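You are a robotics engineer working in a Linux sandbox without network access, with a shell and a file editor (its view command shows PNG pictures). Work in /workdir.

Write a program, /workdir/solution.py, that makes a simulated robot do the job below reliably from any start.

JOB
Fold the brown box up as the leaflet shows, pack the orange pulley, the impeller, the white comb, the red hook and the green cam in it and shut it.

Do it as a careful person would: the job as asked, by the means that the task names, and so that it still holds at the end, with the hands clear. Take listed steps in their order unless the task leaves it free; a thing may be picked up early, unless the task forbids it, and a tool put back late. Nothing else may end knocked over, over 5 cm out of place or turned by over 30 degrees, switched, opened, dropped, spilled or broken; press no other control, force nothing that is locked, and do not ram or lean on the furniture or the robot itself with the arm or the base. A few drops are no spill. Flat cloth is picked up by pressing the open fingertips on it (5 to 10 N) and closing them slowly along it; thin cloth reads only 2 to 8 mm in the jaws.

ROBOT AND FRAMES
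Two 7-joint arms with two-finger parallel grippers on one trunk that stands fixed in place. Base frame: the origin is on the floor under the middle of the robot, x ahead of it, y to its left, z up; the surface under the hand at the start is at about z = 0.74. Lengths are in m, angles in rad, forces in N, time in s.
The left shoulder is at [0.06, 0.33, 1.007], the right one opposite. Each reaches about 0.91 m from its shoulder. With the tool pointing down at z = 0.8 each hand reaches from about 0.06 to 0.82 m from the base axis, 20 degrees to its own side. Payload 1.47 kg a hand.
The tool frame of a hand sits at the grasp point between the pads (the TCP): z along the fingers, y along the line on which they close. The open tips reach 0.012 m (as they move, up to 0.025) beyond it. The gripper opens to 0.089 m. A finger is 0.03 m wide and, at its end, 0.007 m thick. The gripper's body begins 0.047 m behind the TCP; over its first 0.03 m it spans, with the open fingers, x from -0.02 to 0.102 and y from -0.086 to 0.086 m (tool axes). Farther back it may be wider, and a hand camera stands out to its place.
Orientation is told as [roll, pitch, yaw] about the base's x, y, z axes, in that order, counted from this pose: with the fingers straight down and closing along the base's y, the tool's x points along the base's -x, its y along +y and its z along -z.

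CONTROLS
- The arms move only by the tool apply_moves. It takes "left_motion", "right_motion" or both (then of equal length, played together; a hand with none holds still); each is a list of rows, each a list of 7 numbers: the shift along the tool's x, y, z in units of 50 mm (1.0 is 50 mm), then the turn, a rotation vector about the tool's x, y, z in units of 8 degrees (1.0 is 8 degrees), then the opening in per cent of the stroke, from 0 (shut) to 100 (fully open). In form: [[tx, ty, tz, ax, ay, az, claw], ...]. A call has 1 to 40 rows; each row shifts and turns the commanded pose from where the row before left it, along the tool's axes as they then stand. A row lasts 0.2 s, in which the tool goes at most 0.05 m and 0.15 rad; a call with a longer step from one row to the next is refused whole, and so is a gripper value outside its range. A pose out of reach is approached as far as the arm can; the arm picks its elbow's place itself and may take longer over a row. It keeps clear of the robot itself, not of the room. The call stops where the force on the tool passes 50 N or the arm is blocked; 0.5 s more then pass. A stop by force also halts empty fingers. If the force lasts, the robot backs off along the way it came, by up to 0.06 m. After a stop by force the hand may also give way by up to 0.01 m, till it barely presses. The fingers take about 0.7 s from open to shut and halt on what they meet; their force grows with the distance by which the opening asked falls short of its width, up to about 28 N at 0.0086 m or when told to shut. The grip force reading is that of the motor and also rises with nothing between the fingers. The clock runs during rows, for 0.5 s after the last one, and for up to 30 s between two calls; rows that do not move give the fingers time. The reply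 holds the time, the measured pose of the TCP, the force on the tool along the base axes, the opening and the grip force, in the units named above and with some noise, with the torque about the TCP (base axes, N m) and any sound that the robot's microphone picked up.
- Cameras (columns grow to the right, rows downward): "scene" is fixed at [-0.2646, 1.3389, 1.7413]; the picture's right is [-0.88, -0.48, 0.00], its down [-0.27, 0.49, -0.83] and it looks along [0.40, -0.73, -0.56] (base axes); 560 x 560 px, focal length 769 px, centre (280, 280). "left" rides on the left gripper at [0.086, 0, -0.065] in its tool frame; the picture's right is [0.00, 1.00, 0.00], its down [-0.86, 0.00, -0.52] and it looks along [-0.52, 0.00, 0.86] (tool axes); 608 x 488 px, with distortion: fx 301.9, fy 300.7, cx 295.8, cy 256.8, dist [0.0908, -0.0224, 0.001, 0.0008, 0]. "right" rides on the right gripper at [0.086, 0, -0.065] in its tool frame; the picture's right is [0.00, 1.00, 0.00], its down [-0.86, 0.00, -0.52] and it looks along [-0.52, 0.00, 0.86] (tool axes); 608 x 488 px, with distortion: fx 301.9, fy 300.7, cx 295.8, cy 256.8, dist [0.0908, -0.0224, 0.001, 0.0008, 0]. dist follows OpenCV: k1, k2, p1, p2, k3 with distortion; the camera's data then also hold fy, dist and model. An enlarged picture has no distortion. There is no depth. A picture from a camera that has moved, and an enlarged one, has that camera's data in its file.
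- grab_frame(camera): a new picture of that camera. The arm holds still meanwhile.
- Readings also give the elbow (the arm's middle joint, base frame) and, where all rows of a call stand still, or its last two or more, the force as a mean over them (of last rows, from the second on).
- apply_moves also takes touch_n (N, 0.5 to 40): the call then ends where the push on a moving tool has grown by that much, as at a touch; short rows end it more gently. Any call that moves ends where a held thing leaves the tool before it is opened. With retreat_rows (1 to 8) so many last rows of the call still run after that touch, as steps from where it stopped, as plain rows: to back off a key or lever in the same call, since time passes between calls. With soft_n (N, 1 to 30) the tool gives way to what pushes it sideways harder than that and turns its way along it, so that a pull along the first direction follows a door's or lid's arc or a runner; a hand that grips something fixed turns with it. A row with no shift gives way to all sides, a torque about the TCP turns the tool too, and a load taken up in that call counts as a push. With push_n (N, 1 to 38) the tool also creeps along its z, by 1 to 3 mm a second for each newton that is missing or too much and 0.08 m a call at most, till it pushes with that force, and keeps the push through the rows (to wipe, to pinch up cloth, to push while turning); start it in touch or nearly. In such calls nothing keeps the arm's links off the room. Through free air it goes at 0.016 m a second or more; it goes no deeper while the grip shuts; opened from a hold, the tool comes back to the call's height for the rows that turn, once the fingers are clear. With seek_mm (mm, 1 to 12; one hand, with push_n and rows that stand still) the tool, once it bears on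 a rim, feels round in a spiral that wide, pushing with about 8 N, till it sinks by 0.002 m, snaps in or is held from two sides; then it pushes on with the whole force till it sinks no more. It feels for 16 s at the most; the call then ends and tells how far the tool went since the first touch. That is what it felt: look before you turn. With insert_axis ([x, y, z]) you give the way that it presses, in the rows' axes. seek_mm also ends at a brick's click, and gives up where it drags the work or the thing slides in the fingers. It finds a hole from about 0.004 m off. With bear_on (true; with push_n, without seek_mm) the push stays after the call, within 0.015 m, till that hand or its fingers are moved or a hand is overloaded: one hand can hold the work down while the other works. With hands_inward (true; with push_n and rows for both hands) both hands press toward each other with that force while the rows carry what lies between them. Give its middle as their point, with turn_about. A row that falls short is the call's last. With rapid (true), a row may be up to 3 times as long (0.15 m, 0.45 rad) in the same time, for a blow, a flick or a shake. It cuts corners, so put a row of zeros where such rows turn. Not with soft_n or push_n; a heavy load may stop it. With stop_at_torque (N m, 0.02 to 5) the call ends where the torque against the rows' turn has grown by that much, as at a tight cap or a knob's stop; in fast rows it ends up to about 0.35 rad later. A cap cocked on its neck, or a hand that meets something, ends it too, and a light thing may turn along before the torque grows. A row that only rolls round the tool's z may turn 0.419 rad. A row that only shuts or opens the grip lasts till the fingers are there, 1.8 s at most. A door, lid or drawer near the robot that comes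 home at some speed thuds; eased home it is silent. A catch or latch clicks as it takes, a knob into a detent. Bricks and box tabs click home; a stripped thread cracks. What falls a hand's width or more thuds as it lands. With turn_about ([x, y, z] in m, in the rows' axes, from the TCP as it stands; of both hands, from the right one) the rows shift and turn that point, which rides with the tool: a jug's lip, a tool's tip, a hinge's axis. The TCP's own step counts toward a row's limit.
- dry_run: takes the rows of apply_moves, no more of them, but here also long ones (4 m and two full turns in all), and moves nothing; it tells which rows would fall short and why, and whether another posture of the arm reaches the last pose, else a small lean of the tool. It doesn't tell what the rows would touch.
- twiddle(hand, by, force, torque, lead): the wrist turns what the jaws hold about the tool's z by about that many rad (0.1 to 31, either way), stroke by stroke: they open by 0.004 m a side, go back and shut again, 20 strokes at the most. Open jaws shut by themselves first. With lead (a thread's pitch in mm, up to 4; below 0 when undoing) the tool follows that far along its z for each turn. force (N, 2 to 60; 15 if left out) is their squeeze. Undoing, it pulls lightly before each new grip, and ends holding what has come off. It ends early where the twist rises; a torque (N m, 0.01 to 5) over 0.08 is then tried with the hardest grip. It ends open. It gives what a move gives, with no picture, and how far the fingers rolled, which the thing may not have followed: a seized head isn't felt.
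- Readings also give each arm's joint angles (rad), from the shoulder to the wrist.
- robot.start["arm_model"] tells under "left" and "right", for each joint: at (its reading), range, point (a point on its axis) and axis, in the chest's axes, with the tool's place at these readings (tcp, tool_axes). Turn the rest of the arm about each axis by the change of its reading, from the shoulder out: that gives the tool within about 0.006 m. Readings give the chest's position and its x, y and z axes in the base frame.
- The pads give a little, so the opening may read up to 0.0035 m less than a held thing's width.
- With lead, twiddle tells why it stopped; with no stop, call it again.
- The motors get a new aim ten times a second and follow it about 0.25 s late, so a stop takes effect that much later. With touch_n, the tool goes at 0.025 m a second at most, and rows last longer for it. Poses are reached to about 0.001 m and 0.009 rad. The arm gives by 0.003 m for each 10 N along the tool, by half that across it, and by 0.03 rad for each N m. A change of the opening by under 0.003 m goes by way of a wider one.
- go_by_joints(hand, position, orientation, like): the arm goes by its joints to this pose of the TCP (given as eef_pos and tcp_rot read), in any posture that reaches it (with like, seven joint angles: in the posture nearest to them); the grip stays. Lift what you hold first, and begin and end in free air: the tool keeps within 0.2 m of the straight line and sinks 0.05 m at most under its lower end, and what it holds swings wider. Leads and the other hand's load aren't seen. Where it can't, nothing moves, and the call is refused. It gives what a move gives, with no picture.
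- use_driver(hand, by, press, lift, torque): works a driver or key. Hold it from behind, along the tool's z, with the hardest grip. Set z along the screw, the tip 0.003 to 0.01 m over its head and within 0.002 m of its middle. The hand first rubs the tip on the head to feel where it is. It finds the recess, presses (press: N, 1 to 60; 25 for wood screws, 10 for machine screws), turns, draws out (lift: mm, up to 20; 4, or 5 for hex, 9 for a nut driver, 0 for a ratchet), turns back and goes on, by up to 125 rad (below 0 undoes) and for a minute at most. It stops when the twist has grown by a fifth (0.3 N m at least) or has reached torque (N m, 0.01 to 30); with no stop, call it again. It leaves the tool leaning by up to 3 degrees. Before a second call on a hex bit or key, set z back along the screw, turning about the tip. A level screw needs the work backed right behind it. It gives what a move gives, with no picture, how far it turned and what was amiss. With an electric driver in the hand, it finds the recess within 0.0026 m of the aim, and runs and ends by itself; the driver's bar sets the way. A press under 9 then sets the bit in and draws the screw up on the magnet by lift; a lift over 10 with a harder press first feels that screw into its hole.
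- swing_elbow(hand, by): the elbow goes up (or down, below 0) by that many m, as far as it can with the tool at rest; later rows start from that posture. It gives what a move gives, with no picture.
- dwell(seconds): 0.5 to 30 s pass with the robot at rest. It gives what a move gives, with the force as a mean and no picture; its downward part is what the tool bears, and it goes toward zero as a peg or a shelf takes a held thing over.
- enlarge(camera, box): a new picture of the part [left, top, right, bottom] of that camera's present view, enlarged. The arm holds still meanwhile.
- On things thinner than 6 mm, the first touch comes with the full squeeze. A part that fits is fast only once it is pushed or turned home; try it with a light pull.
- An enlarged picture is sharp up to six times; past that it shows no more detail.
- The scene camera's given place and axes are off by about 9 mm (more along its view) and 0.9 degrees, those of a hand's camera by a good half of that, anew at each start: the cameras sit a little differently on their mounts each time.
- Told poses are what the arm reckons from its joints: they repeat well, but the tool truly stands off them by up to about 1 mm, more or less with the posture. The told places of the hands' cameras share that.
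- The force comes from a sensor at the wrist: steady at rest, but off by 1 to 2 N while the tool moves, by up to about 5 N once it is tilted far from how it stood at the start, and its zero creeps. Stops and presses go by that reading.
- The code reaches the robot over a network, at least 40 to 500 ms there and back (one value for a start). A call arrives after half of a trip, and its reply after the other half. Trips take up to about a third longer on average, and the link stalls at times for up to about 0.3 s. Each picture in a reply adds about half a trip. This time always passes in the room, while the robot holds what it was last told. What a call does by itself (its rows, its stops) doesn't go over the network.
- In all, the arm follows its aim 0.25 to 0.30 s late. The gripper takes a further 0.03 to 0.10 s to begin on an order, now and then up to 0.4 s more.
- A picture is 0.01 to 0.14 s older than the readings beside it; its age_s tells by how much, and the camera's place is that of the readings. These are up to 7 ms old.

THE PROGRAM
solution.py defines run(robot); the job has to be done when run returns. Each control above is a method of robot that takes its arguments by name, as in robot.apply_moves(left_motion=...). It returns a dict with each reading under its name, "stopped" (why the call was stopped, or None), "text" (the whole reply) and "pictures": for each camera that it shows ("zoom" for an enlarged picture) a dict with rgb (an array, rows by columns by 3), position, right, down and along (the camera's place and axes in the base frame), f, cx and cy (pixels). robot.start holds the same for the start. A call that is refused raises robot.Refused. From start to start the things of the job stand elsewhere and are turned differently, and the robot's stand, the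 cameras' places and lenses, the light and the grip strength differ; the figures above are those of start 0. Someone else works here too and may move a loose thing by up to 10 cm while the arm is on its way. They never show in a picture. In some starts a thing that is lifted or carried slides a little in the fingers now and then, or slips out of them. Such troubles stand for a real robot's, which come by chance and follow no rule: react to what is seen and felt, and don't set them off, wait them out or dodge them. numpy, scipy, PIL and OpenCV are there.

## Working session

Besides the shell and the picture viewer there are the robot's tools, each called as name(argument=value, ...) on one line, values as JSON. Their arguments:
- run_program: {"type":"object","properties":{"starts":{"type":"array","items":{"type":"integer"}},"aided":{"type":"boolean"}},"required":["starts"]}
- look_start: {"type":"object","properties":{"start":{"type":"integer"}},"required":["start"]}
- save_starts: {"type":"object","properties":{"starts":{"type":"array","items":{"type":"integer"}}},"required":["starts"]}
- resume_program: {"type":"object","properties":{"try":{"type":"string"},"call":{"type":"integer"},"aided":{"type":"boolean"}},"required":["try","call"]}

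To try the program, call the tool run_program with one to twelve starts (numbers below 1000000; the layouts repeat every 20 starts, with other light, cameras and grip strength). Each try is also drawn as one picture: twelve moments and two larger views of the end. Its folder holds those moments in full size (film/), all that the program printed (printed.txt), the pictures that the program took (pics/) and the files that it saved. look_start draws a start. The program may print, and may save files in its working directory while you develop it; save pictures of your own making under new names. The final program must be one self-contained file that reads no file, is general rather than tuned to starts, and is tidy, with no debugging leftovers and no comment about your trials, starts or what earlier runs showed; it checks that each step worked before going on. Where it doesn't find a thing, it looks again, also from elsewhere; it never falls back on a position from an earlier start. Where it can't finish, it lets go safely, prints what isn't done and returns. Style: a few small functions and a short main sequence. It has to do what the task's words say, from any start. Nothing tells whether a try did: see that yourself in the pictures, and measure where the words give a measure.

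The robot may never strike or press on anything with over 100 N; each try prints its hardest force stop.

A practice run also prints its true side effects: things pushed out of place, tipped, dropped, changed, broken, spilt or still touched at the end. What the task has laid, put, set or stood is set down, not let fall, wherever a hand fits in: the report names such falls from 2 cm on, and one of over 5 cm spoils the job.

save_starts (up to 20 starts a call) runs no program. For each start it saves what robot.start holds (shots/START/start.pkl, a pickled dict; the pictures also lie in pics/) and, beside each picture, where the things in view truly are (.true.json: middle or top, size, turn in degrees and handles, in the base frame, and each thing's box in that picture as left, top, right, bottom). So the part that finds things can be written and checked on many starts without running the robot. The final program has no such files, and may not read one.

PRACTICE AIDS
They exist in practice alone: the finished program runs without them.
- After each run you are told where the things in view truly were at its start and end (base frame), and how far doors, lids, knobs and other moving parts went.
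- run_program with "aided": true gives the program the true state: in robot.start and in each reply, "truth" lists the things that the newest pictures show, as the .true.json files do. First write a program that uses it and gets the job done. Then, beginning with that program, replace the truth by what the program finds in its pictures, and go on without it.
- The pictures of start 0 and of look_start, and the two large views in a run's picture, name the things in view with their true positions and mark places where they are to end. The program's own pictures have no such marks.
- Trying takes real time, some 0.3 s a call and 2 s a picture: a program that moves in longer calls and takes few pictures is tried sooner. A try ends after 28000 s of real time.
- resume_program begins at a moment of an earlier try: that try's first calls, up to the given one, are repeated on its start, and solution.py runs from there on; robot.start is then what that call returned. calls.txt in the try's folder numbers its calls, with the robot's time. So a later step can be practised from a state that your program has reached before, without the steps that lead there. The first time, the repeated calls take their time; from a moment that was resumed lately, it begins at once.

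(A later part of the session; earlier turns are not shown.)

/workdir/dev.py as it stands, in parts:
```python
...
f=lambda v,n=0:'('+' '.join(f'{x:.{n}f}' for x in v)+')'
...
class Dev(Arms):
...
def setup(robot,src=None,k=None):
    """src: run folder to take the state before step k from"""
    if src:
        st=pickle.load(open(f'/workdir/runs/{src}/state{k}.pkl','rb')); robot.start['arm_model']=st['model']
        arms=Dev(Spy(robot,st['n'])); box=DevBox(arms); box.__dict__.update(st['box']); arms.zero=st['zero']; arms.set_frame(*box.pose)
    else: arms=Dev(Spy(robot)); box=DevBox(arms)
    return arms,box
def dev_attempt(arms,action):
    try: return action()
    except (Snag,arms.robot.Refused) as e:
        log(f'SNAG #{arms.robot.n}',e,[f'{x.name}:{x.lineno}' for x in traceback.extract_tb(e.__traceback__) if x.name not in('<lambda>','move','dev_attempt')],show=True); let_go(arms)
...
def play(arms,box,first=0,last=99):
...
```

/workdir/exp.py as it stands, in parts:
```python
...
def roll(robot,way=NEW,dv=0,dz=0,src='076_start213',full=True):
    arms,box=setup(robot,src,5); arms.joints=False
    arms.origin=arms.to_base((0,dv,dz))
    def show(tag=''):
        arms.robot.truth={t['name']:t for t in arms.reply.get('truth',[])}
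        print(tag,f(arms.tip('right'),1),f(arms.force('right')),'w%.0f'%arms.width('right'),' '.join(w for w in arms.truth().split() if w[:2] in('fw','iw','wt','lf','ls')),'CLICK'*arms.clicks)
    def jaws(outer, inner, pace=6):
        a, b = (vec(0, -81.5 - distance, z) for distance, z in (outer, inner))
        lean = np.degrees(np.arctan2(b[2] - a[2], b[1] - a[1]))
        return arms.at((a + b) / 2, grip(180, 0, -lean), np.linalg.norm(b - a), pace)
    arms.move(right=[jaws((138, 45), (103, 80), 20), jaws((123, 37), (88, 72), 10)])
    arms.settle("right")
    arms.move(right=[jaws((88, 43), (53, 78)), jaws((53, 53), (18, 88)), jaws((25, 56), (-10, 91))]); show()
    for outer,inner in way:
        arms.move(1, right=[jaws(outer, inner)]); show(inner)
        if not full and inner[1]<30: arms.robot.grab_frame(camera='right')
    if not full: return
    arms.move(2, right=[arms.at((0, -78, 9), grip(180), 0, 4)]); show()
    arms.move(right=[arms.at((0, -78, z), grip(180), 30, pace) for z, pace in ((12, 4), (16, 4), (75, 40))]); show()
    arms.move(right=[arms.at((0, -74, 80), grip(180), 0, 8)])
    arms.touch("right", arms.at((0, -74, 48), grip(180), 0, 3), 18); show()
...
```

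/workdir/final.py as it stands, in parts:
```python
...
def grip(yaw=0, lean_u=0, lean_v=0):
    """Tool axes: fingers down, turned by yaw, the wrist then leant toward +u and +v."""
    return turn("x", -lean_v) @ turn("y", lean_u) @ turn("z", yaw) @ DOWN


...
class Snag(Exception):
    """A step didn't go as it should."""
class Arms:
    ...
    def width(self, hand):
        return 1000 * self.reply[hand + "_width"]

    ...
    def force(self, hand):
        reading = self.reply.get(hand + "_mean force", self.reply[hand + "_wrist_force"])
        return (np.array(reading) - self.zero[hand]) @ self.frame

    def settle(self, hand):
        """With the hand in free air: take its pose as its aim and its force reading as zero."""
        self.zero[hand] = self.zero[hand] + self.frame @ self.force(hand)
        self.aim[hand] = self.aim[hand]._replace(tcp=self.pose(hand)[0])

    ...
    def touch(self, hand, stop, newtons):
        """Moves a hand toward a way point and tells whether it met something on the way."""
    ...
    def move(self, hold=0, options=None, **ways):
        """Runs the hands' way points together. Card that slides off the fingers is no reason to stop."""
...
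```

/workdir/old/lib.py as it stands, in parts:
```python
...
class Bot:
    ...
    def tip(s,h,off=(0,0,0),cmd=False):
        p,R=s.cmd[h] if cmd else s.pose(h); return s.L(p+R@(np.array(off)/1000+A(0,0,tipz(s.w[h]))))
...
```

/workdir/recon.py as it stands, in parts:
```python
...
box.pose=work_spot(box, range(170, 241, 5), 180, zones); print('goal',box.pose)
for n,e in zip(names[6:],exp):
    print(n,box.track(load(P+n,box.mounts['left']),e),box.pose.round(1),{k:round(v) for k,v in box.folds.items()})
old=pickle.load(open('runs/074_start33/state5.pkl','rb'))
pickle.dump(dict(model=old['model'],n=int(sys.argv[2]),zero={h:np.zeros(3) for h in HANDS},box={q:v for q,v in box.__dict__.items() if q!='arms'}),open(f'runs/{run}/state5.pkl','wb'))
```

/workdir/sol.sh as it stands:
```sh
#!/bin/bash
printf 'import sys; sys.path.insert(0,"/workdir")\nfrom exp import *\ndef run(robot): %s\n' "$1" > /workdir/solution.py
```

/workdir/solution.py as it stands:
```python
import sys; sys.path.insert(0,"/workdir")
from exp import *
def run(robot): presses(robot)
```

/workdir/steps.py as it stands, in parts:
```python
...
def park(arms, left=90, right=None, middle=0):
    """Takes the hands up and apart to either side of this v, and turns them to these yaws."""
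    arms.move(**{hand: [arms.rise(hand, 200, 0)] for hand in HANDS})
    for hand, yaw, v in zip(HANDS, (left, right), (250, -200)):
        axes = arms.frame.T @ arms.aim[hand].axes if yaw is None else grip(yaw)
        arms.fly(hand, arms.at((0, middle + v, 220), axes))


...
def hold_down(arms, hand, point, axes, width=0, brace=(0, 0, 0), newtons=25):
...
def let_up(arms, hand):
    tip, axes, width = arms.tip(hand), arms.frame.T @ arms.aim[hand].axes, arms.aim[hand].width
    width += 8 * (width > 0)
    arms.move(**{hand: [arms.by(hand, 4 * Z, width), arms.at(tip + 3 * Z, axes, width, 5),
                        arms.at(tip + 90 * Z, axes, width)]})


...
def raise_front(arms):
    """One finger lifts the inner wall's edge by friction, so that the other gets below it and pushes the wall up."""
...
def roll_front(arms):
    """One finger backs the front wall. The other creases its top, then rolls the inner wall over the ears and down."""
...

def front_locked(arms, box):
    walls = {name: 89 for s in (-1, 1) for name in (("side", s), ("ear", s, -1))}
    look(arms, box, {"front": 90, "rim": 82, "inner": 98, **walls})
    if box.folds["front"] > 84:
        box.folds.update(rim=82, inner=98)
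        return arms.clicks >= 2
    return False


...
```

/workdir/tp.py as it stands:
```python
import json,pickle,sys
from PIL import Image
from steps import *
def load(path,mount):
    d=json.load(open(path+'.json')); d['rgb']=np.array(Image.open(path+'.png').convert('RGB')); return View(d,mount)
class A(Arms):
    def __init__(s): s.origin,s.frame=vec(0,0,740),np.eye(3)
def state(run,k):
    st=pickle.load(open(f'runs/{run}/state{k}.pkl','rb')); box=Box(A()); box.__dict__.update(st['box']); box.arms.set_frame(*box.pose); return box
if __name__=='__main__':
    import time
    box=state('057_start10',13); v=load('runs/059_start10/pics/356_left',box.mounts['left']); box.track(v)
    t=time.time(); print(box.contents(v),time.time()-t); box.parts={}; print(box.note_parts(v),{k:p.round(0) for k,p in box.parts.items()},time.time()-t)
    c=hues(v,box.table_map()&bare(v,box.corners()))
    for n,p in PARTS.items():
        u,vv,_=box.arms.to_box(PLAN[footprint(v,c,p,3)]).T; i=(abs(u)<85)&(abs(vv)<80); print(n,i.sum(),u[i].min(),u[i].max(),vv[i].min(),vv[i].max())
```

```bash
cd /workdir && cat >> exp.py <<'EOF'
def rig(robot,src):
    arms,box=setup(robot,src,5); arms.joints=False
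    def show(tag=''):
        arms.robot.grab_frame(camera='right'); T=arms.robot.truth
        a=[T['brown box '+n]['now'] if 'brown box '+n in T else np.nan for n in ('front wall','wall top','inner wall','left side','right side')]
        r=np.radians(np.cumsum(a[:3])); L=vec(53,6.8,53)
        print(tag,f(arms.tip('right'),1),f(arms.force('right')),'w%.1f g%.0f'%(arms.width('right'),arms.reply['right_grasp_force']),f(a,1),'tab v%.1f z%.1f'%(-81.5-L@np.cos(r),1.5+L@np.sin(r)),'CLICK'*arms.clicks)
    return arms,box,show
def slide(robot,src='092_start313',w=0,top=20,low=8):
    arms,box,show=rig(robot,src); show()
    at=lambda z,w,pace=40: arms.at((0,-78,z),grip(180),w,pace)
    arms.move(right=[at(75,30),at(top,30,10)]); arms.settle('right'); show()
    arms.move(2,right=[at(top,w)]); show('pinch')
    for z in np.arange(top-3,low-1,-3):
        arms.move(1,right=[at(z,w,1.5)]); show()
    arms.move(right=[at(low,30)]); show('open')
    arms.move(right=[at(75,30)]); show()
    arms.move(right=[arms.at((0, -74, 80), grip(180), 0, 8)])
    arms.touch("right", arms.at((0, -74, 48), grip(180), 0, 3), 18); show()
EOF
./sol.sh "slide(robot)"
```

```text
(no output)
```

resume_program(try="092_start313", call=145, aided=true)

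```text
start 313: the program ran to its end; ended at 418 s after 20 calls; force stops 0; side effects: order box is still touched; order box roll is still touched; picture: runs/095_start313/film.png
truly, at the start (base frame, m): brown box middle [0.464, 0.165, 0.741], turned 27.0 degrees; orange pulley middle [0.598, -0.103, 0.748], turned 83.0 degrees; brown box inside top [0.463, 0.167, 0.743], turned 27.0 degrees; impeller middle [0.382, -0.068, 0.748], turned 102.0 degrees; white comb middle [0.715, 0.048, 0.748], turned 169.0 degrees; red hook middle [0.512, -0.07, 0.748], turned -165.0 degrees; green cam middle [0.431, -0.175, 0.748], turned 177.0 degrees; yellow lead middle [0.424, -0.3, 0.743]; yellow plug middle [0.534, -0.276, 0.745], turned -90.0 degrees; brown box left side middle [0.363, 0.113, 0.741], turned to -0.0 degrees (shut 90.0, open 0.0); brown box left front ear middle [0.412, 0.018, 0.741], turned to -0.0 degrees (shut 90.0, open 0.0); brown box front wall middle [0.513, 0.069, 0.741], turned to -0.0 degrees (shut 90.0, open 0.0); yellow plug middle [0.534, -0.324, 0.745], turned -90.0 degrees; brown box back wall middle [0.414, 0.261, 0.741], turned to -0.0 degrees (shut 90.0, open 0.0); brown box wall top middle [0.527, 0.042, 0.741], turned to -0.0 degrees (shut 90.0, open 0.0); brown box inner wall middle [0.54, 0.016, 0.741], turned to -0.0 degrees (shut 90.0, open 0.0)
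truly, at the end (base frame, m): brown box middle [0.456, 0.19, 0.741], turned 2.0 degrees; brown box inside top [0.456, 0.191, 0.743], turned 2.0 degrees; impeller middle [0.382, -0.068, 0.748], turned 102.0 degrees; white comb middle [0.715, 0.048, 0.748], turned 169.0 degrees; brown box wall top middle [0.458, 0.112, 0.795], turned to 81.0 degrees (shut 90.0, open 0.0); brown box inner wall middle [0.458, 0.116, 0.769], turned to 98.2 degrees (shut 90.0, open 0.0); brown box front wall middle [0.458, 0.108, 0.768], turned to 90.5 degrees (shut 90.0, open 0.0); brown box back wall middle [0.453, 0.298, 0.742], turned to 0.3 degrees (shut 90.0, open 0.0); brown box left back ear middle [0.396, 0.269, 0.769], turned to 84.9 degrees (shut 90.0, open 0.0); brown box right back ear middle [0.511, 0.272, 0.769], turned to 84.8 degrees (shut 90.0, open 0.0); brown box right front ear middle [0.516, 0.114, 0.769], turned to 90.8 degrees (shut 90.0, open 0.0); brown box right side middle [0.543, 0.192, 0.768], turned to 88.8 degrees (shut 90.0, open 0.0); brown box left side middle [0.369, 0.187, 0.768], turned to 88.8 degrees (shut 90.0, open 0.0); brown box lid middle [0.45, 0.401, 0.742], turned to -0.3 degrees (shut 90.0, open 0.0); brown box right lid wing middle [0.552, 0.407, 0.742], turned to 0.1 degrees (shut 90.0, open 0.0); brown box left lid wing middle [0.347, 0.401, 0.742], turned to 0.2 degrees (shut 90.0, open 0.0)
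truly, parts that move: brown box left side turns from 90 (shut) to 0 (open) degrees: -0 at the start, -0 to 88.8 on the way, 88.8 at the end; brown box left front ear turns from 90 (shut) to 0 (open) degrees: -0 at the start, -0 to -0 on the way, -0 at the end; brown box front wall turns from 90 (shut) to 0 (open) degrees: -0 at the start, -0 to 90.5 on the way, 90.5 at the end; brown box back wall turns from 90 (shut) to 0 (open) degrees: -0 at the start, -0 to 0.3 on the way, 0.3 at the end; brown box wall top turns from 90 (shut) to 0 (open) degrees: -0 at the start, -0 to 81 on the way, 81 at the end; brown box inner wall turns from 90 (shut) to 0 (open) degrees: -0 at the start, -0 to 108.9 on the way, 98.2 at the end; brown box right back ear turns from 90 (shut) to 0 (open) degrees: 84.8 at the start, 84.8 to 84.8 on the way, 84.8 at the end; brown box left back ear turns from 90 (shut) to 0 (open) degrees: 84.9 at the start, 84.9 to 84.9 on the way, 84.9 at the end
 (-0.7 -79.4 75.2) (-0 0 -0) w29.7 g0 (89.7 69.7 107.9 88.4 88.4) tab v-72.9 z4.0 
 (0.3 -77.8 19.7) (0 0 0) w29.7 g0 (89.7 69.7 107.8 88.3 88.3) tab v-72.8 z4.0 
pinch (-0.1 -78.3 19.9) (-0 -2 0) w9.2 g20 (89.9 71.2 108.9 88.4 88.4) tab v-75.2 z3.7 
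 (-0.1 -78.4 19.8) (-2 -4 5) w9.2 g19 (90.0 71.4 108.7 88.4 88.4) tab v-75.1 z3.7 
 (-0.1 -78.3 19.8) (-3 -6 10) w9.2 g20 (90.1 71.7 108.5 88.4 88.4) tab v-75.2 z3.6 
 (0.0 -78.1 19.7) (-5 -8 15) w9.2 g20 (90.2 72.0 108.2 88.4 88.4) tab v-75.2 z3.6 
 (0.0 -78.0 19.6) (-8 -9 21) w9.2 g20 (90.3 72.8 107.4 88.5 88.5) tab v-75.2 z3.5 
open (-0.6 -77.3 8.5) (0 0 0) w29.7 g0 (89.7 75.2 103.8 88.5 88.5) tab v-74.0 z3.3 
 (-0.4 -77.5 74.9) (-0 -0 -0) w29.7 g0 (89.7 75.6 103.4 88.5 88.5) tab v-74.0 z3.2 
 (0.0 -72.3 56.2) (-4 -2 12) w0.0 g16 (90.5 81.0 98.2 88.8 88.8) tab v-74.0 z2.5 CLICKCLICK
```

```bash
cd /workdir
sed -e "s/for n,e in zip(names\[6:\],exp):/for n,e in zip(names[6:7],exp):/" -e "s/runs\/{run}\/state5.pkl/runs\/{run}\/state1.pkl/" recon.py > recon1.py && python3 recon1.py 092_start313 30 2 | tail -2 && cat >> exp.py <<'EOF'
def redo(robot,src,k,last=None):
    arms,box=setup(robot,src,k); arms.verbose=True; arms.joints=False; box.show=True
    name,action,check,*a=steps.STEPS[k]
    if last is None:
        dev_attempt(arms,lambda: action(arms,box,*a)); print(check(arms,box,*a))
    else: print(play(arms,box,k,last))
EOF
./sol.sh "redo(robot,'092_start313',1)"
```

```text
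goal [454.65216252 190.           0.        ]
040_left True [462.8 191.7   2.6] {}
```

resume_program(try="092_start313", call=30, aided=true)

```text
start 313: the program ran to its end; ended at 151 s after 33 calls; force stops 0; side effects: none; picture: runs/096_start313/film.png
truly, at the start (base frame, m): brown box middle [0.464, 0.165, 0.741], turned 27.0 degrees; orange pulley middle [0.598, -0.103, 0.748], turned 83.0 degrees; brown box inside top [0.463, 0.167, 0.743], turned 27.0 degrees; impeller middle [0.382, -0.068, 0.748], turned 102.0 degrees; white comb middle [0.715, 0.048, 0.748], turned 169.0 degrees; red hook middle [0.512, -0.07, 0.748], turned -165.0 degrees; green cam middle [0.431, -0.175, 0.748], turned 177.0 degrees; yellow lead middle [0.424, -0.3, 0.743]; yellow plug middle [0.534, -0.276, 0.745], turned -90.0 degrees; brown box left side middle [0.363, 0.113, 0.741], turned to -0.0 degrees (shut 90.0, open 0.0); brown box left front ear middle [0.412, 0.018, 0.741], turned to -0.0 degrees (shut 90.0, open 0.0); brown box front wall middle [0.513, 0.069, 0.741], turned to -0.0 degrees (shut 90.0, open 0.0); yellow plug middle [0.534, -0.324, 0.745], turned -90.0 degrees; brown box back wall middle [0.414, 0.261, 0.741], turned to -0.0 degrees (shut 90.0, open 0.0); brown box wall top middle [0.527, 0.042, 0.741], turned to -0.0 degrees (shut 90.0, open 0.0); brown box inner wall middle [0.54, 0.016, 0.741], turned to -0.0 degrees (shut 90.0, open 0.0)
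truly, at the end (base frame, m): brown box middle [0.453, 0.188, 0.741], turned 1.0 degrees; orange pulley middle [0.598, -0.103, 0.748], turned 83.0 degrees; brown box inside top [0.453, 0.19, 0.743], turned 1.0 degrees; impeller middle [0.382, -0.068, 0.748], turned 102.0 degrees; white comb middle [0.715, 0.048, 0.748], turned 169.0 degrees; red hook middle [0.512, -0.07, 0.748], turned -165.0 degrees; green cam middle [0.431, -0.175, 0.748], turned 177.0 degrees; brown box left back ear middle [0.356, 0.293, 0.767], turned to -10.8 degrees (shut 90.0, open 0.0); brown box left side middle [0.364, 0.186, 0.768], turned to 83.7 degrees (shut 90.0, open 0.0); brown box back wall middle [0.451, 0.296, 0.742], turned to 0.0 degrees (shut 90.0, open 0.0); brown box inner wall middle [0.457, 0.021, 0.742], turned to 0.1 degrees (shut 90.0, open 0.0); brown box wall top middle [0.457, 0.05, 0.742], turned to -0.1 degrees (shut 90.0, open 0.0); brown box left front ear middle [0.361, 0.079, 0.767], turned to -10.8 degrees (shut 90.0, open 0.0); brown box right back ear middle [0.564, 0.298, 0.742], turned to 0.1 degrees (shut 90.0, open 0.0); brown box front wall middle [0.456, 0.08, 0.742], turned to 0.1 degrees (shut 90.0, open 0.0); brown box right side middle [0.567, 0.191, 0.742], turned to 0.1 degrees (shut 90.0, open 0.0)
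truly, parts that move: brown box left side turns from 90 (shut) to 0 (open) degrees: -0 at the start, -0 to 146.1 on the way, 83.7 at the end; brown box left front ear turns from 90 (shut) to 0 (open) degrees: -0 at the start, -27.1 to -0 on the way, -10.8 at the end; brown box front wall turns from 90 (shut) to 0 (open) degrees: -0 at the start, -0 to 0.1 on the way, 0.1 at the end; brown box back wall turns from 90 (shut) to 0 (open) degrees: -0 at the start, -0 to 0.1 on the way, 0 at the end; brown box wall top turns from 90 (shut) to 0 (open) degrees: -0 at the start, -0.3 to -0 on the way, -0.1 at the end; brown box inner wall turns from 90 (shut) to 0 (open) degrees: -0 at the start, -0 to 0.4 on the way, 0.1 at the end; brown box left back ear turns from 90 (shut) to 0 (open) degrees: 0 at the start, -27 to 0 on the way, -10.8 at the end; brown box right side turns from 90 (shut) to 0 (open) degrees: -0 at the start, -0 to 0.1 on the way, 0.1 at the end
#31[72.1] park:7 L(-3.8 55.0 208.8) e(0 0 0) F(-0 0 -0) R(-25.5 -198.6 219.8) e(0 0 0) F(0 -0 0)
#32[74.8] fly L(0 250 220) e(-0 -0 -0) J(-18 -13 2 128 0 65 -13)
#33[76.0] fly R(0 -199 220) e(0 1 0) J(40 10 -2 102 0 68 35)
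#34[78.5] hold_down:113 L(-0.4 214.6 13.7) e(-0 -0 -0) F(0 -0 -0)
#35[80.7] hold_down:116 L(-0.7 214.6 2.9) e(3 0 8) F(-1 -1 14)
#36[82.0] bear:170 L(-0.6 214.6 2.8) e(5 1 11) F(-2 -1 22)
#37[84.5] hold_down:113 R(-0.4 -166.3 13.9) e(-0 -1 -0) F(-0 0 0)
#38[86.7] hold_down:116 R(0.1 -165.0 3.0) e(4 3 11) F(1 -2 15)
#39[88.0] bear:170 R(0.0 -165.1 2.9) e(4 5 15) F(-2 -1 22)
#40[91.2] drag_blank:94 L(-2.3 215.0 2.6) e(3 2 11) F(-3 0 21) R(6.8 -165.9 3.1) e(11 4 15) F(10 2 18)
#41[92.9] drag_blank:95 L(-5.3 213.1 17.2) e(1 -0 1) F(-0 -0 0) R(-5.7 -169.6 12.7) e(-1 1 -0) F(0 -0 0)
#42[94.7] park:7 L(-5.6 214.0 199.5) e(0 1 0) F(-0 -0 -0) R(-5.1 -170.0 199.6) e(-1 0 -0) F(0 -0 -0)
#43[97.2] fly L(-0 250 220) e(-0 0 0) J(-13 -12 -3 127 -1 65 -105)
#44[98.4] fly R(0 -200 220) e(0 -0 -0) J(36 2 -1 114 10 59 31)
#45[100.9] look:31 L(0.7 54.1 208.3) e(1 -0 -0) F(-0 -0 0)
   FIT #46 1.00 [454.3 189.2   1. ]  | true (-0 -1 2) 1 0 
#47[102.4] park:7 L(1.6 54.7 208.4) e(1 -0 -0) F(-0 -0 0) R(-4.6 -199.4 220.2) e(0 0 0) F(0 0 0)
#48[105.7] fly L(-0 249 221) e(-0 -0 1) J(-16 -13 0 128 0 65 -15)
#49[110.0] fly R(-0 -200 220) e(-0 -0 -0) J(30 7 9 105 -1 67 -141)
#50[113.2] hold_down:113 L(46.2 1.6 12.1) e(1 1 -2) F(-0 -0 0)
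#51[115.3] hold_down:116 L(45.8 -0.1 3.4) e(6 -1 11) F(0 0 19)
#52[116.6] bear:170 L(45.7 -0.1 3.4) e(9 -0 14) F(4 -1 23)
#53[120.2] press_edge:135 R(-161.9 2.8 7.3) e(-0 -1 0) F(-0 -0 0)
#54[123.3] press_edge:137 R(-154.8 4.4 1.3) e(-12 3 -0) F(-13 1 3)
#56[138.4] fold_panel:152 R(-65.5 4.2 27.3) e(-3 4 5) F(-7 -2 8)
#57[140.4] fold_panel:153 R(-111.4 4.6 91.9) e(0 1 1) F(0 0 0)
#58[142.7] let_up:123 L(45.9 -1.0 93.2) e(-1 -1 -0) F(-0 0 -0)
#59[144.2] park:7 L(46.3 -1.6 200.6) e(-0 -2 0) F(-0 -0 -0) R(-110.9 4.7 200.2) e(1 1 1) F(0 -0 -0)
#60[147.0] fly L(-1 250 220) e(-1 0 -0) J(-14 -13 -2 128 -0 65 -105)
#61[149.3] fly R(-0 -199 220) e(-1 1 -0) J(29 1 4 116 15 56 -155)
#62[151.1] look:31 L(1.0 53.5 208.3) e(1 -1 -0) F(-0 0 0)
   FIT #63 1.00 [453.7 189.3   1.2] side-85 ear---11 ear-+-12 | true (-1 -1 1) 1 0 lbe-11 lfe-11 ls84
True
```

```bash
cd /workdir && python3 - <<'EOF'
s=open('steps.py').read()
a=s.index('    arms.move(2, right=[arms.at((0, -78, 9), grip(180), 0, 4)])')
b=s.index('def front_locked')
new='''

def lock_front(arms):
    """Pinches the double wall and lets go downward, which draws the tabs into their slots, then presses it home."""
    axes = grip(180)
    arms.move(2, right=[arms.at((0, -78, 11), axes, 0, 4)])
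    arms.move(right=[arms.at((0, -78, 3), axes, width, 2) for width in (0, 30)])
    arms.move(right=[arms.at((0, -78, 75), axes, 30), arms.at((0, -74, 80), axes, 0, 8)])
    arms.touch("right", arms.at((0, -74, 48), axes, 0, 3), 18)
    arms.move(right=[arms.at((0, -74, 80), axes)])


def fold_front(arms, box):
    """Raises, rolls and locks the front wall, beginning where the last look showed it to be."""
    angle = box.folds.get("front", 0)
    park(arms, 270, 180 if angle > 30 else 90)
    hold_down(arms, "left", 45 * V, grip(270, 0, 10), 50)
    if angle <= 30:
        raise_front(arms)
    if angle <= 84:
        arms.clicks = 0
        roll_front(arms)
    else:
        arms.move(right=[arms.at((0, -78, z), grip(180), 30, pace) for z, pace in ((80, 40), (11, 10))])
    lock_front(arms)
    let_up(arms, "left")


'''
s=s[:a]+new.lstrip('\n').join(['\n\n',''])+s[b:]
open('steps.py','w').write(s)
EOF
sed -n '/^def raise_front/,/^def fold_back/p' steps.py
cat >> exp.py <<'EOF'
def retry_front(robot,src='092_start313',tries=1):
    arms,box=setup(robot,src,5); arms.joints=False; box.show=True
    print(front_locked(arms,box))
    plain=Dev.move
    def move(s,hold=0,options=None,**ways):
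        plain(s,hold,options,**ways)
        if 'right' in ways and s.tip('right')[2]<100:
            s.robot.truth={t['name']:t for t in s.reply.get('truth',[])}; T=s.robot.truth
            a=[T['brown box '+n]['now'] if 'brown box '+n in T else np.nan for n in ('front wall','wall top','inner wall','left side','right side','left front ear')]
            print(s.robot.n,f(s.tip('right'),1),f(s.force('right')),'w%.0f'%s.width('right'),f(a,1),'CLICK'*s.clicks)
    Dev.move=move
    for _ in range(tries):
        dev_attempt(arms,lambda: fold_front(arms,box)); ok=front_locked(arms,box); print(ok)
        if ok: break
EOF
./sol.sh "retry_front(robot)"
```

```text
def raise_front(arms):
    """One finger lifts the inner wall's edge by friction, so that the other gets below it and pushes the wall up."""
    at, below = press_edge(arms, "right", vec(-25, -81.5, 0), -V, 110, grip(86, -1), 11, 44), grip(94, 18)
    arms.move(right=[at(109.5, 9, 3, 11, axes=grip(86, 8)), at(108.5, 18, 3, 10, axes=grip(86, 18))])
    arc = [(111, 18, 9), (106, 36, 5), (99, 50, 3), (91, 61, 3), (81, 72, 3), (66, 84, 3), (50, 94, 3), (33, 101, 3),
           (15, 104, 3), (-3, 102, 3)]
    arms.move(10, right=[at(distance, z, 6, load, axes=below) for distance, z, load in arc])
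    arms.move(right=[at(40, 102, 15, axes=below), at(115, 85, 20)])


def roll_front(arms):
    """One finger backs the front wall. The other creases its top, then rolls the inner wall over the ears and down."""
    def jaws(outer, inner, pace=6):
        a, b = (vec(0, -81.5 - distance, z) for distance, z in (outer, inner))
        lean = np.degrees(np.arctan2(b[2] - a[2], b[1] - a[1]))
        return arms.at((a + b) / 2, grip(180, 0, -lean), np.linalg.norm(b - a), pace)

    arms.move(right=[jaws((138, 45), (103, 80), 20), jaws((123, 37), (88, 72), 10)])
    arms.settle("right")
    arms.move(right=[jaws((88, 43), (53, 78)), jaws((53, 53), (18, 88)), jaws((25, 56), (-10, 91))])
    crease = [((13, 49), (-24, 84)), ((7, 40), (-26, 68)), ((12, 35), (-22, 58)), ((23, 31), (-8, 52))]
    roll = [((9, 37), (-26, 64)), ((11, 31), (-21, 52)), ((5, 27), (-21, 41)), ((2.5, 20), (-26, 28)),
            ((2.5, 12), (-33, 12)), ((3, 9), (-24, 6)), ((2, 8), (-16, 7)), ((1.5, 8), (-9, 8))]
    for outer, inner in crease + roll:
        arms.move(1, right=[jaws(outer, inner)])
        if arms.force("right")[2] > 32:
            raise Snag("the inner wall jams")


def lock_front(arms):
    """Pinches the double wall and lets go downward, which draws the tabs into their slots, then presses it home."""
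    axes = grip(180)
    arms.move(2, right=[arms.at((0, -78, 11), axes, 0, 4)])
    arms.move(right=[arms.at((0, -78, 3), axes, width, 2) for width in (0, 30)])
    arms.move(right=[arms.at((0, -78, 75), axes, 30), arms.at((0, -74, 80), axes, 0, 8)])
    arms.touch("right", arms.at((0, -74, 48), axes, 0, 3), 18)
    arms.move(right=[arms.at((0, -74, 80), axes)])


def fold_front(arms, box):
    """Raises, rolls and locks the front wall, beginning where the last look showed it to be."""
    angle = box.folds.get("front", 0)
    park(arms, 270, 180 if angle > 30 else 90)
    hold_down(arms, "left", 45 * V, grip(270, 0, 10), 50)
    if angle <= 30:
        raise_front(arms)
    if angle <= 84:
        arms.clicks = 0
        roll_front(arms)
    else:
        arms.move(right=[arms.at((0, -78, z), grip(180), 30, pace) for z, pace in ((80, 40), (11, 10))])
    lock_front(arms)
    let_up(arms, "left")


def front_locked(arms, box):
    walls = {name: 89 for s in (-1, 1) for name in (("side", s), ("ear", s, -1))}
    look(arms, box, {"front": 90, "rim": 82, "inner": 98, **walls})
    if box.folds["front"] > 84:
        box.folds.update(rim=82, inner=98)
        return arms.clicks >= 2
    return False


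def fold_back(arms, box):
```

resume_program(try="092_start313", call=223, aided=true)

```text
start 313: the program ran to its end; ended at 660 s after 36 calls; force stops 0; side effects: none; picture: runs/097_start313/film.png
truly, at the start (base frame, m): brown box middle [0.464, 0.165, 0.741], turned 27.0 degrees; orange pulley middle [0.598, -0.103, 0.748], turned 83.0 degrees; brown box inside top [0.463, 0.167, 0.743], turned 27.0 degrees; impeller middle [0.382, -0.068, 0.748], turned 102.0 degrees; white comb middle [0.715, 0.048, 0.748], turned 169.0 degrees; red hook middle [0.512, -0.07, 0.748], turned -165.0 degrees; green cam middle [0.431, -0.175, 0.748], turned 177.0 degrees; yellow lead middle [0.424, -0.3, 0.743]; yellow plug middle [0.534, -0.276, 0.745], turned -90.0 degrees; brown box left side middle [0.363, 0.113, 0.741], turned to -0.0 degrees (shut 90.0, open 0.0); brown box left front ear middle [0.412, 0.018, 0.741], turned to -0.0 degrees (shut 90.0, open 0.0); brown box front wall middle [0.513, 0.069, 0.741], turned to -0.0 degrees (shut 90.0, open 0.0); yellow plug middle [0.534, -0.324, 0.745], turned -90.0 degrees; brown box back wall middle [0.414, 0.261, 0.741], turned to -0.0 degrees (shut 90.0, open 0.0); brown box wall top middle [0.527, 0.042, 0.741], turned to -0.0 degrees (shut 90.0, open 0.0); brown box inner wall middle [0.54, 0.016, 0.741], turned to -0.0 degrees (shut 90.0, open 0.0)
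truly, at the end (base frame, m): brown box middle [0.457, 0.191, 0.741], turned 2.0 degrees; orange pulley middle [0.598, -0.103, 0.748], turned 83.0 degrees; brown box inside top [0.457, 0.193, 0.743], turned 2.0 degrees; impeller middle [0.382, -0.068, 0.748], turned 102.0 degrees; white comb middle [0.715, 0.048, 0.748], turned 169.0 degrees; red hook middle [0.502, -0.141, 0.748], turned 176.0 degrees; green cam middle [0.431, -0.175, 0.748], turned 177.0 degrees; brown box left back ear middle [0.395, 0.27, 0.77], turned to 84.7 degrees (shut 90.0, open 0.0); brown box right back ear middle [0.514, 0.274, 0.77], turned to 84.6 degrees (shut 90.0, open 0.0); brown box wall top middle [0.461, 0.078, 0.787], turned to 52.1 degrees (shut 90.0, open 0.0); brown box inner wall middle [0.46, 0.104, 0.796], turned to 62.5 degrees (shut 90.0, open 0.0); brown box left side middle [0.368, 0.189, 0.768], turned to 85.2 degrees (shut 90.0, open 0.0); brown box right side middle [0.546, 0.194, 0.768], turned to 85.3 degrees (shut 90.0, open 0.0); brown box back wall middle [0.454, 0.3, 0.742], turned to 0.3 degrees (shut 90.0, open 0.0); brown box front wall middle [0.46, 0.093, 0.762], turned to 51.7 degrees (shut 90.0, open 0.0); brown box left front ear middle [0.4, 0.11, 0.77], turned to 86.5 degrees (shut 90.0, open 0.0)
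truly, parts that move: brown box left side turns from 90 (shut) to 0 (open) degrees: -0 at the start, -0 to 90.1 on the way, 85.2 at the end; brown box left front ear turns from 90 (shut) to 0 (open) degrees: -0 at the start, -0 to 97.7 on the way, 86.5 at the end; brown box front wall turns from 90 (shut) to 0 (open) degrees: -0 at the start, -0 to 90.5 on the way, 51.7 at the end; brown box back wall turns from 90 (shut) to 0 (open) degrees: -0 at the start, -0 to 0.4 on the way, 0.3 at the end; brown box wall top turns from 90 (shut) to 0 (open) degrees: -0 at the start, -0 to 72 on the way, 52.1 at the end; brown box inner wall turns from 90 (shut) to 0 (open) degrees: -0 at the start, -0 to 108.5 on the way, 62.5 at the end; brown box right back ear turns from 90 (shut) to 0 (open) degrees: 84.8 at the start, 84.6 to 84.8 on the way, 84.6 at the end; brown box left back ear turns from 90 (shut) to 0 (open) degrees: 84.9 at the start, 84.7 to 84.9 on the way, 84.7 at the end
   FIT #122 1.00 [456.7 191.1   1.6] front51 rim118 inner-13 side-87 ear--90 side+88 ear+-90 | true (-1 -1 1) 2 0 fw52 iw61 lbe85 lfe85 ls86 rbe85 rfe85 rs86 wt54
False
129 (-0.2 -185.9 54.0) (-0 1 0) w49 (52.2 53.9 61.4 86.4 86.5 85.4) 
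130 (-0.3 -90.1 74.9) (-0 -0 -0) w49 (52.2 53.9 61.4 86.4 86.4 85.4) 
131 (1.5 -77.5 69.8) (0 -2 2) w52 (63.6 56.2 56.9 86.3 86.3 97.7) 
132 (2.1 -73.7 57.8) (-0 -3 4) w46 (72.8 56.4 53.2 86.1 85.8 97.4) 
133 (1.8 -78.4 50.3) (-1 -3 3) w45 (69.7 56.1 53.2 85.4 85.4 86.8) 
134 (2.1 -86.6 49.3) (0 2 8) w41 (64.8 55.3 55.2 85.7 85.7 86.1) 
135 (1.7 -74.7 53.5) (-1 -3 3) w48 (72.4 53.9 54.7 85.1 85.0 91.5) 
136 (1.5 -75.8 48.1) (-2 -0 6) w41 (76.5 53.0 55.4 85.5 85.1 94.1) 
137 (2.0 -73.6 39.7) (-0 -1 4) w32 (85.1 59.3 74.4 88.3 88.3 89.2) 
138 (2.1 -72.1 28.9) (-1 -6 5) w35 (90.5 67.3 85.5 87.5 87.5 92.4) 
139 (3.8 -74.2 15.3) (-1 -12 4) w47 (90.5 68.6 92.8 87.8 87.8 92.0) 
140 (4.0 -77.4 12.3) (-0 -11 4) w50 (90.5 70.8 95.5 88.0 88.0 91.7) 
141 (3.7 -77.0 13.1) (3 -4 3) w46 (90.5 72.0 95.5 88.1 88.1 91.6) 
142 (3.3 -77.5 13.7) (2 -1 3) w40 (90.3 71.6 99.7 88.2 88.2 91.1) 
143 (2.8 -78.4 14.8) (3 -0 1) w40 (89.9 71.7 100.3 88.2 88.2 90.6) 
144 (3.2 -77.6 11.6) (-1 -3 10) w40 (90.5 70.7 101.3 88.2 88.2 91.2) 
145 (0.8 -75.1 81.2) (-0 -0 0) w29 (52.4 52.2 62.1 85.5 85.6 85.3) 
146 (0.6 -72.4 57.0) (-4 -1 11) w29 (53.9 52.2 68.3 90.1 90.2 90.2) 
147 (0.6 -75.2 80.8) (-0 -0 -0) w29 (51.7 52.1 62.6 85.3 85.3 86.6) 
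   FIT #153 1.00 [457.6 192.6   1.7] front48 rim69 inner44 side-86 ear--85 side+86 ear+-90 | true (-1 -2 1) 2 0 fw52 iw62 lbe85 lfe86 ls85 rbe85 rfe86 rs85 wt52
False
```

```bash
cd /workdir && sed -n '/^#12[89]/,$p' runs/097_start313/log.txt | cut -c1-330 | head -32; ls runs/097_start313/pics | grep png | tr '\n' ' '
```

```text
#128[605.0] bear:170 L(-0.7 44.9 4.7) e(6 -0 13) F(-1 -1 23) w51.9
#129[607.9] roll_front:220 R(-0.2 -185.9 54.0) e(-0 1 -1) F(-0 1 0) w49.3
#130[612.3] roll_front:222 R(-0.3 -90.1 74.9) e(-0 -1 1) F(-0 -0 -0) w49.3
#131[614.4] roll_front:227 R(1.5 -77.5 69.8) e(1 -1 3) F(0 -2 2) w52.4
#132[615.7] roll_front:227 R(2.1 -73.7 57.8) e(2 -2 3) F(-0 -3 4) w46.0
#133[617.1] roll_front:227 R(1.8 -78.4 50.3) e(2 -2 3) F(-1 -3 3) w45.1
#134[619.1] roll_front:227 R(2.1 -86.6 49.3) e(2 2 7) F(0 2 8) w40.7
#135[621.3] roll_front:227 R(1.7 -74.7 53.5) e(2 -2 3) F(-1 -3 3) w47.5
#136[623.2] roll_front:227 R(1.5 -75.8 48.1) e(1 1 6) F(-2 -0 6) w41.1
#137[625.1] roll_front:227 R(2.0 -73.6 39.7) e(2 -0 5) F(-0 -1 4) w32.3
#138[627.1] roll_front:227 R(2.1 -72.1 28.9) e(2 -2 4) F(-1 -6 5) w35.2
#139[629.2] roll_front:227 R(3.8 -74.2 15.3) e(4 -8 2) F(-1 -12 4) w47.3
#140[630.9] roll_front:227 R(4.0 -77.4 12.3) e(4 -7 3) F(-0 -11 4) w49.9
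#141[632.5] roll_front:227 R(3.7 -77.0 13.1) e(4 -3 4) F(3 -4 3) w46.0
#142[634.2] roll_front:227 R(3.3 -77.5 13.7) e(3 -0 5) F(2 -1 3) w40.0
#143[635.6] lock_front:235 R(2.8 -78.4 14.8) e(3 -1 3) F(3 -0 1) w39.6
#144[642.1] lock_front:236 R(3.2 -77.6 11.6) e(3 0 8) F(-1 -3 10) w40.0
#145[643.5] lock_front:237 R(0.8 -75.1 81.2) e(1 -1 2) F(-0 -0 0) w29.3
#146[646.5] lock_front:238 R(0.6 -72.4 57.0) e(1 1 9) F(-4 -1 11) w29.3
#147[648.2] lock_front:239 R(0.6 -75.2 80.8) e(1 -1 1) F(-0 -0 -0) w28.8
#148[650.3] let_up:123 L(0.4 46.3 94.4) e(0 0 0) F(0 0 -0) w58.1
#149[651.8] park:7 L(0.8 45.9 197.8) e(1 0 1) F(0 -0 -0) R(0.9 -75.9 199.7) e(1 -2 1) F(-0 -0 -0) w28.8
#150[656.5] fly L(-0 250 219) e(-0 0 -1) J(-11 -13 -4 128 -1 65 -104)
#151[658.1] fly R(0 -200 219) e(0 0 -0) J(38 8 0 104 0 68 37)
#152[659.8] look:31 L(-0.4 54.4 208.3) e(-0 -0 -0) F(0 0 -0)
   FIT #153 1.00 [457.6 192.6   1.7] front48 rim69 inner44 side-86 ear--85 side+86 ear+-90 | true (-1 -2 1) 2 0 fw52 iw62 lbe85 lfe86 ls85 rbe85 rfe86 rs85 wt52
271_left.png 276_left.png 309_left.png 
```

View /workdir/runs/097_start313/film.png

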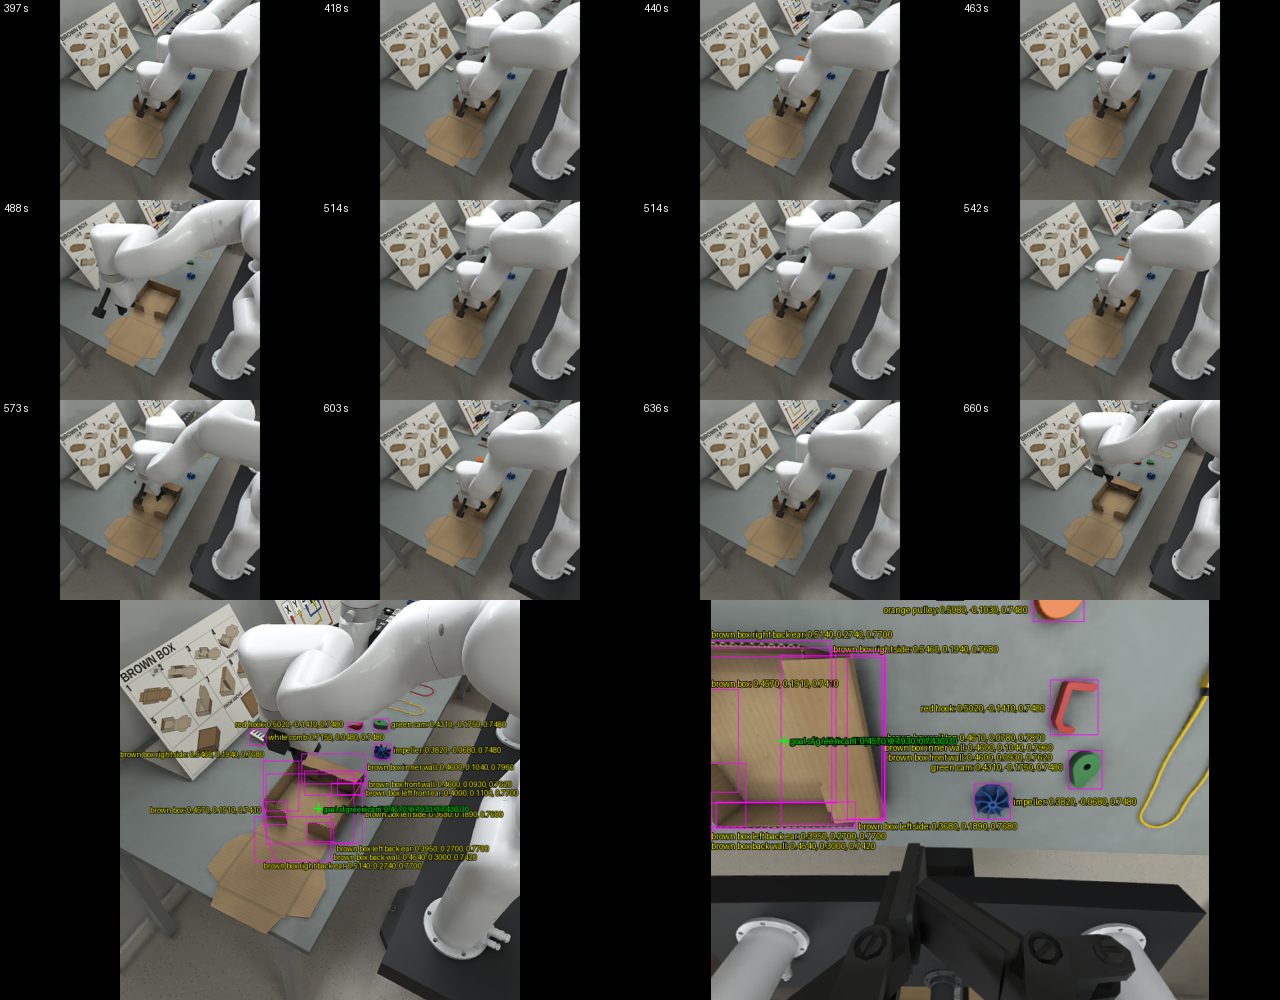

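```bash
cd /workdir
python3 - <<'EOF'
s=open('steps.py').read()
a=s.index('def roll_front')
b=s.index('def lock_front')
new='''def roll_front(arms, creased):
    """One finger backs the front wall. The other creases its top, then rolls the inner wall over the ears and down."""
    def jaws(outer, inner, pace=6):
        a, b = (vec(0, -81.5 - distance, z) for distance, z in (outer, inner))
        lean = np.degrees(np.arctan2(b[2] - a[2], b[1] - a[1]))
        return arms.at((a + b) / 2, grip(180, 0, -lean), np.linalg.norm(b - a), pace)

    high = [((88, 43), (53, 78)), ((53, 53), (18, 88)), ((25, 56), (-10, 91)), ((13, 49), (-24, 84)), ((7, 40), (-26, 68))]
    low = [((60, 30), (22, 72)), ((26, 30), (-12, 72)), ((13, 34), (-22, 70))]
    crease = [((12, 35), (-22, 58)), ((23, 31), (-8, 52)), ((9, 37), (-26, 64))]
    roll = [((11, 31), (-21, 52)), ((5, 27), (-21, 41)), ((2.5, 20), (-26, 28)), ((2.5, 12), (-33, 12)),
            ((3, 9), (-24, 6)), ((2, 8), (-16, 7)), ((1.5, 8), (-9, 8))]
    arms.move(right=[jaws((138, 45), (103, 80), 20), jaws((123, 37), (88, 72), 10)])
    arms.settle("right")
    for outer, inner in (low if creased else high) + crease + roll:
        arms.move(1, right=[jaws(outer, inner)])
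        if arms.force("right")[2] > 32:
            raise Snag("the inner wall jams")


'''
s=s[:a]+new+s[b:]
s=s.replace("        roll_front(arms)\n","        roll_front(arms, angle > 30)\n")
open('steps.py','w').write(s)
EOF
./sol.sh "retry_front(robot)"
```

```text
(no output)
```

resume_program(try="092_start313", call=223, aided=true)

```text
start 313: the program ran to its end; ended at 653 s after 36 calls; force stops 0; side effects: none; picture: runs/098_start313/film.png
truly, at the start (base frame, m): brown box middle [0.464, 0.165, 0.741], turned 27.0 degrees; orange pulley middle [0.598, -0.103, 0.748], turned 83.0 degrees; brown box inside top [0.463, 0.167, 0.743], turned 27.0 degrees; impeller middle [0.382, -0.068, 0.748], turned 102.0 degrees; white comb middle [0.715, 0.048, 0.748], turned 169.0 degrees; red hook middle [0.512, -0.07, 0.748], turned -165.0 degrees; green cam middle [0.431, -0.175, 0.748], turned 177.0 degrees; yellow lead middle [0.424, -0.3, 0.743]; yellow plug middle [0.534, -0.276, 0.745], turned -90.0 degrees; brown box left side middle [0.363, 0.113, 0.741], turned to -0.0 degrees (shut 90.0, open 0.0); brown box left front ear middle [0.412, 0.018, 0.741], turned to -0.0 degrees (shut 90.0, open 0.0); brown box front wall middle [0.513, 0.069, 0.741], turned to -0.0 degrees (shut 90.0, open 0.0); yellow plug middle [0.534, -0.324, 0.745], turned -90.0 degrees; brown box back wall middle [0.414, 0.261, 0.741], turned to -0.0 degrees (shut 90.0, open 0.0); brown box wall top middle [0.527, 0.042, 0.741], turned to -0.0 degrees (shut 90.0, open 0.0); brown box inner wall middle [0.54, 0.016, 0.741], turned to -0.0 degrees (shut 90.0, open 0.0)
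truly, at the end (base frame, m): brown box middle [0.456, 0.19, 0.741], turned 2.0 degrees; orange pulley middle [0.598, -0.103, 0.748], turned 83.0 degrees; brown box inside top [0.456, 0.192, 0.743], turned 2.0 degrees; impeller middle [0.382, -0.068, 0.748], turned 102.0 degrees; white comb middle [0.715, 0.048, 0.748], turned 169.0 degrees; red hook middle [0.502, -0.141, 0.748], turned 176.0 degrees; green cam middle [0.431, -0.175, 0.748], turned 177.0 degrees; brown box left back ear middle [0.396, 0.269, 0.769], turned to 84.8 degrees (shut 90.0, open 0.0); brown box right back ear middle [0.512, 0.273, 0.769], turned to 84.7 degrees (shut 90.0, open 0.0); brown box wall top middle [0.458, 0.112, 0.795], turned to 81.0 degrees (shut 90.0, open 0.0); brown box left side middle [0.369, 0.188, 0.768], turned to 88.8 degrees (shut 90.0, open 0.0); brown box right side middle [0.543, 0.193, 0.768], turned to 88.8 degrees (shut 90.0, open 0.0); brown box back wall middle [0.453, 0.298, 0.742], turned to 0.1 degrees (shut 90.0, open 0.0); brown box inner wall middle [0.458, 0.115, 0.769], turned to 98.1 degrees (shut 90.0, open 0.0); brown box front wall middle [0.459, 0.108, 0.768], turned to 89.5 degrees (shut 90.0, open 0.0); brown box right front ear middle [0.516, 0.113, 0.769], turned to 89.6 degrees (shut 90.0, open 0.0)
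truly, parts that move: brown box left side turns from 90 (shut) to 0 (open) degrees: -0 at the start, -0 to 88.8 on the way, 88.8 at the end; brown box left front ear turns from 90 (shut) to 0 (open) degrees: -0 at the start, -0 to 91.9 on the way, 89.6 at the end; brown box front wall turns from 90 (shut) to 0 (open) degrees: -0 at the start, -0 to 90.5 on the way, 89.5 at the end; brown box back wall turns from 90 (shut) to 0 (open) degrees: -0 at the start, -0 to 0.2 on the way, 0.1 at the end; brown box wall top turns from 90 (shut) to 0 (open) degrees: -0 at the start, -0 to 81 on the way, 81 at the end; brown box inner wall turns from 90 (shut) to 0 (open) degrees: -0 at the start, -0 to 109.5 on the way, 98.1 at the end; brown box right back ear turns from 90 (shut) to 0 (open) degrees: 84.7 at the start, 84.7 to 84.7 on the way, 84.7 at the end; brown box left back ear turns from 90 (shut) to 0 (open) degrees: 84.8 at the start, 84.8 to 84.8 on the way, 84.8 at the end
   FIT #122 1.00 [456.4 190.7   1.6] front51 rim110 inner-3 side-87 ear--90 side+88 ear+-90 | true (-0 -1 1) 2 0 fw52 iw61 lbe85 lfe85 ls86 rbe85 rs86 wt54
False
129 (-0.9 -186.6 54.2) (-0 0 0) w49 (52.2 53.9 61.4 86.4 86.5 85.4) 
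130 (0.3 -121.6 52.3) (-0 -0 -0) w56 (52.2 53.9 61.4 nan 86.5 85.4) 
131 (0.5 -87.7 51.5) (-0 -0 -0) w56 (52.2 53.9 61.4 nan 86.4 85.4) 
132 (0.9 -77.2 53.1) (-0 -2 -1) w51 (70.2 51.1 59.4 85.5 nan 86.9) 
133 (0.3 -76.3 47.3) (-1 -2 -1) w41 (73.6 50.6 58.9 85.1 nan 87.3) 
134 (1.9 -86.0 47.1) (0 3 4) w39 (66.4 48.9 61.8 85.2 nan 86.2) 
135 (1.1 -74.6 53.2) (-0 -2 0) w59 (67.1 49.4 59.2 84.3 nan 86.1) 
136 (1.2 -74.9 45.4) (-1 -1 3) w38 (77.9 48.7 59.2 84.3 nan 87.9) 
137 (1.5 -72.8 36.6) (0 0 2) w30 (84.4 53.2 77.5 87.8 nan 89.1) 
138 (0.9 -69.9 25.3) (-0 -1 0) w30 (87.1 67.2 77.5 88.2 nan 89.4) 
139 (1.4 -66.5 14.0) (1 -2 1) w36 (88.4 66.8 81.7 nan 87.2 89.9) 
140 (1.1 -72.5 10.1) (-0 -6 5) w29 (90.5 69.3 92.2 nan 87.7 91.9) 
141 (1.2 -75.0 9.3) (1 -3 2) w19 (90.5 71.0 98.7 nan 88.0 91.4) 
142 (1.2 -77.4 9.2) (2 -2 2) w12 (89.7 69.7 106.9 88.2 nan 89.9) 
143 (0.8 -78.7 9.1) (4 -2 -0) w9 (90.0 70.6 109.5 88.4 nan 89.6) 
144 (-0.2 -78.0 3.3) (0 -0 -0) w30 (89.7 74.0 105.0 88.5 nan 89.6) 
145 (1.3 -74.2 81.2) (1 -0 -1) w0 (89.7 75.2 103.8 88.5 nan 89.6) 
146 (1.1 -72.9 56.4) (-4 -3 11) w0 (90.5 80.9 98.2 88.8 nan 90.7) CLICKCLICK
147 (1.0 -75.1 80.1) (0 -0 -0) w0 (89.5 81.0 98.1 88.8 nan 89.6) CLICKCLICK
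   FIT #153 1.00 [456.7 191.3   1.5] front90 rim62 inner100 side-90 ear--90 side+90 ear+-90 | true (-1 -1 1) 2 0 fw90 iw98 lbe85 ls89 rbe85 rfe90 rs89 wt81
True
```

```bash
cd /workdir && grep -n grab_frame runs/076_start213/calls.txt | cut -d: -f2 | tr '\n' ';'; ./sol.sh "retry_front(robot,'076_start213',2)"
```

```text
3 3.6 s grab_frame;5 5.1 s grab_frame;7 9.7 s grab_frame;9 13.3 s grab_frame;11 14.9 s grab_frame;13 19.8 s grab_frame;30 67.8 s grab_frame;46 95.6 s grab_frame;63 143.1 s grab_frame;80 187.1 s grab_frame;98 256.9 s grab_frame;116 321.2 s grab_frame;160 414.9 s grab_frame;201 507.5 s grab_frame;232 585.0 s grab_frame;274 683.0 s grab_frame;316 777.9 s grab_frame;358 876.7 s grab_frame;
```

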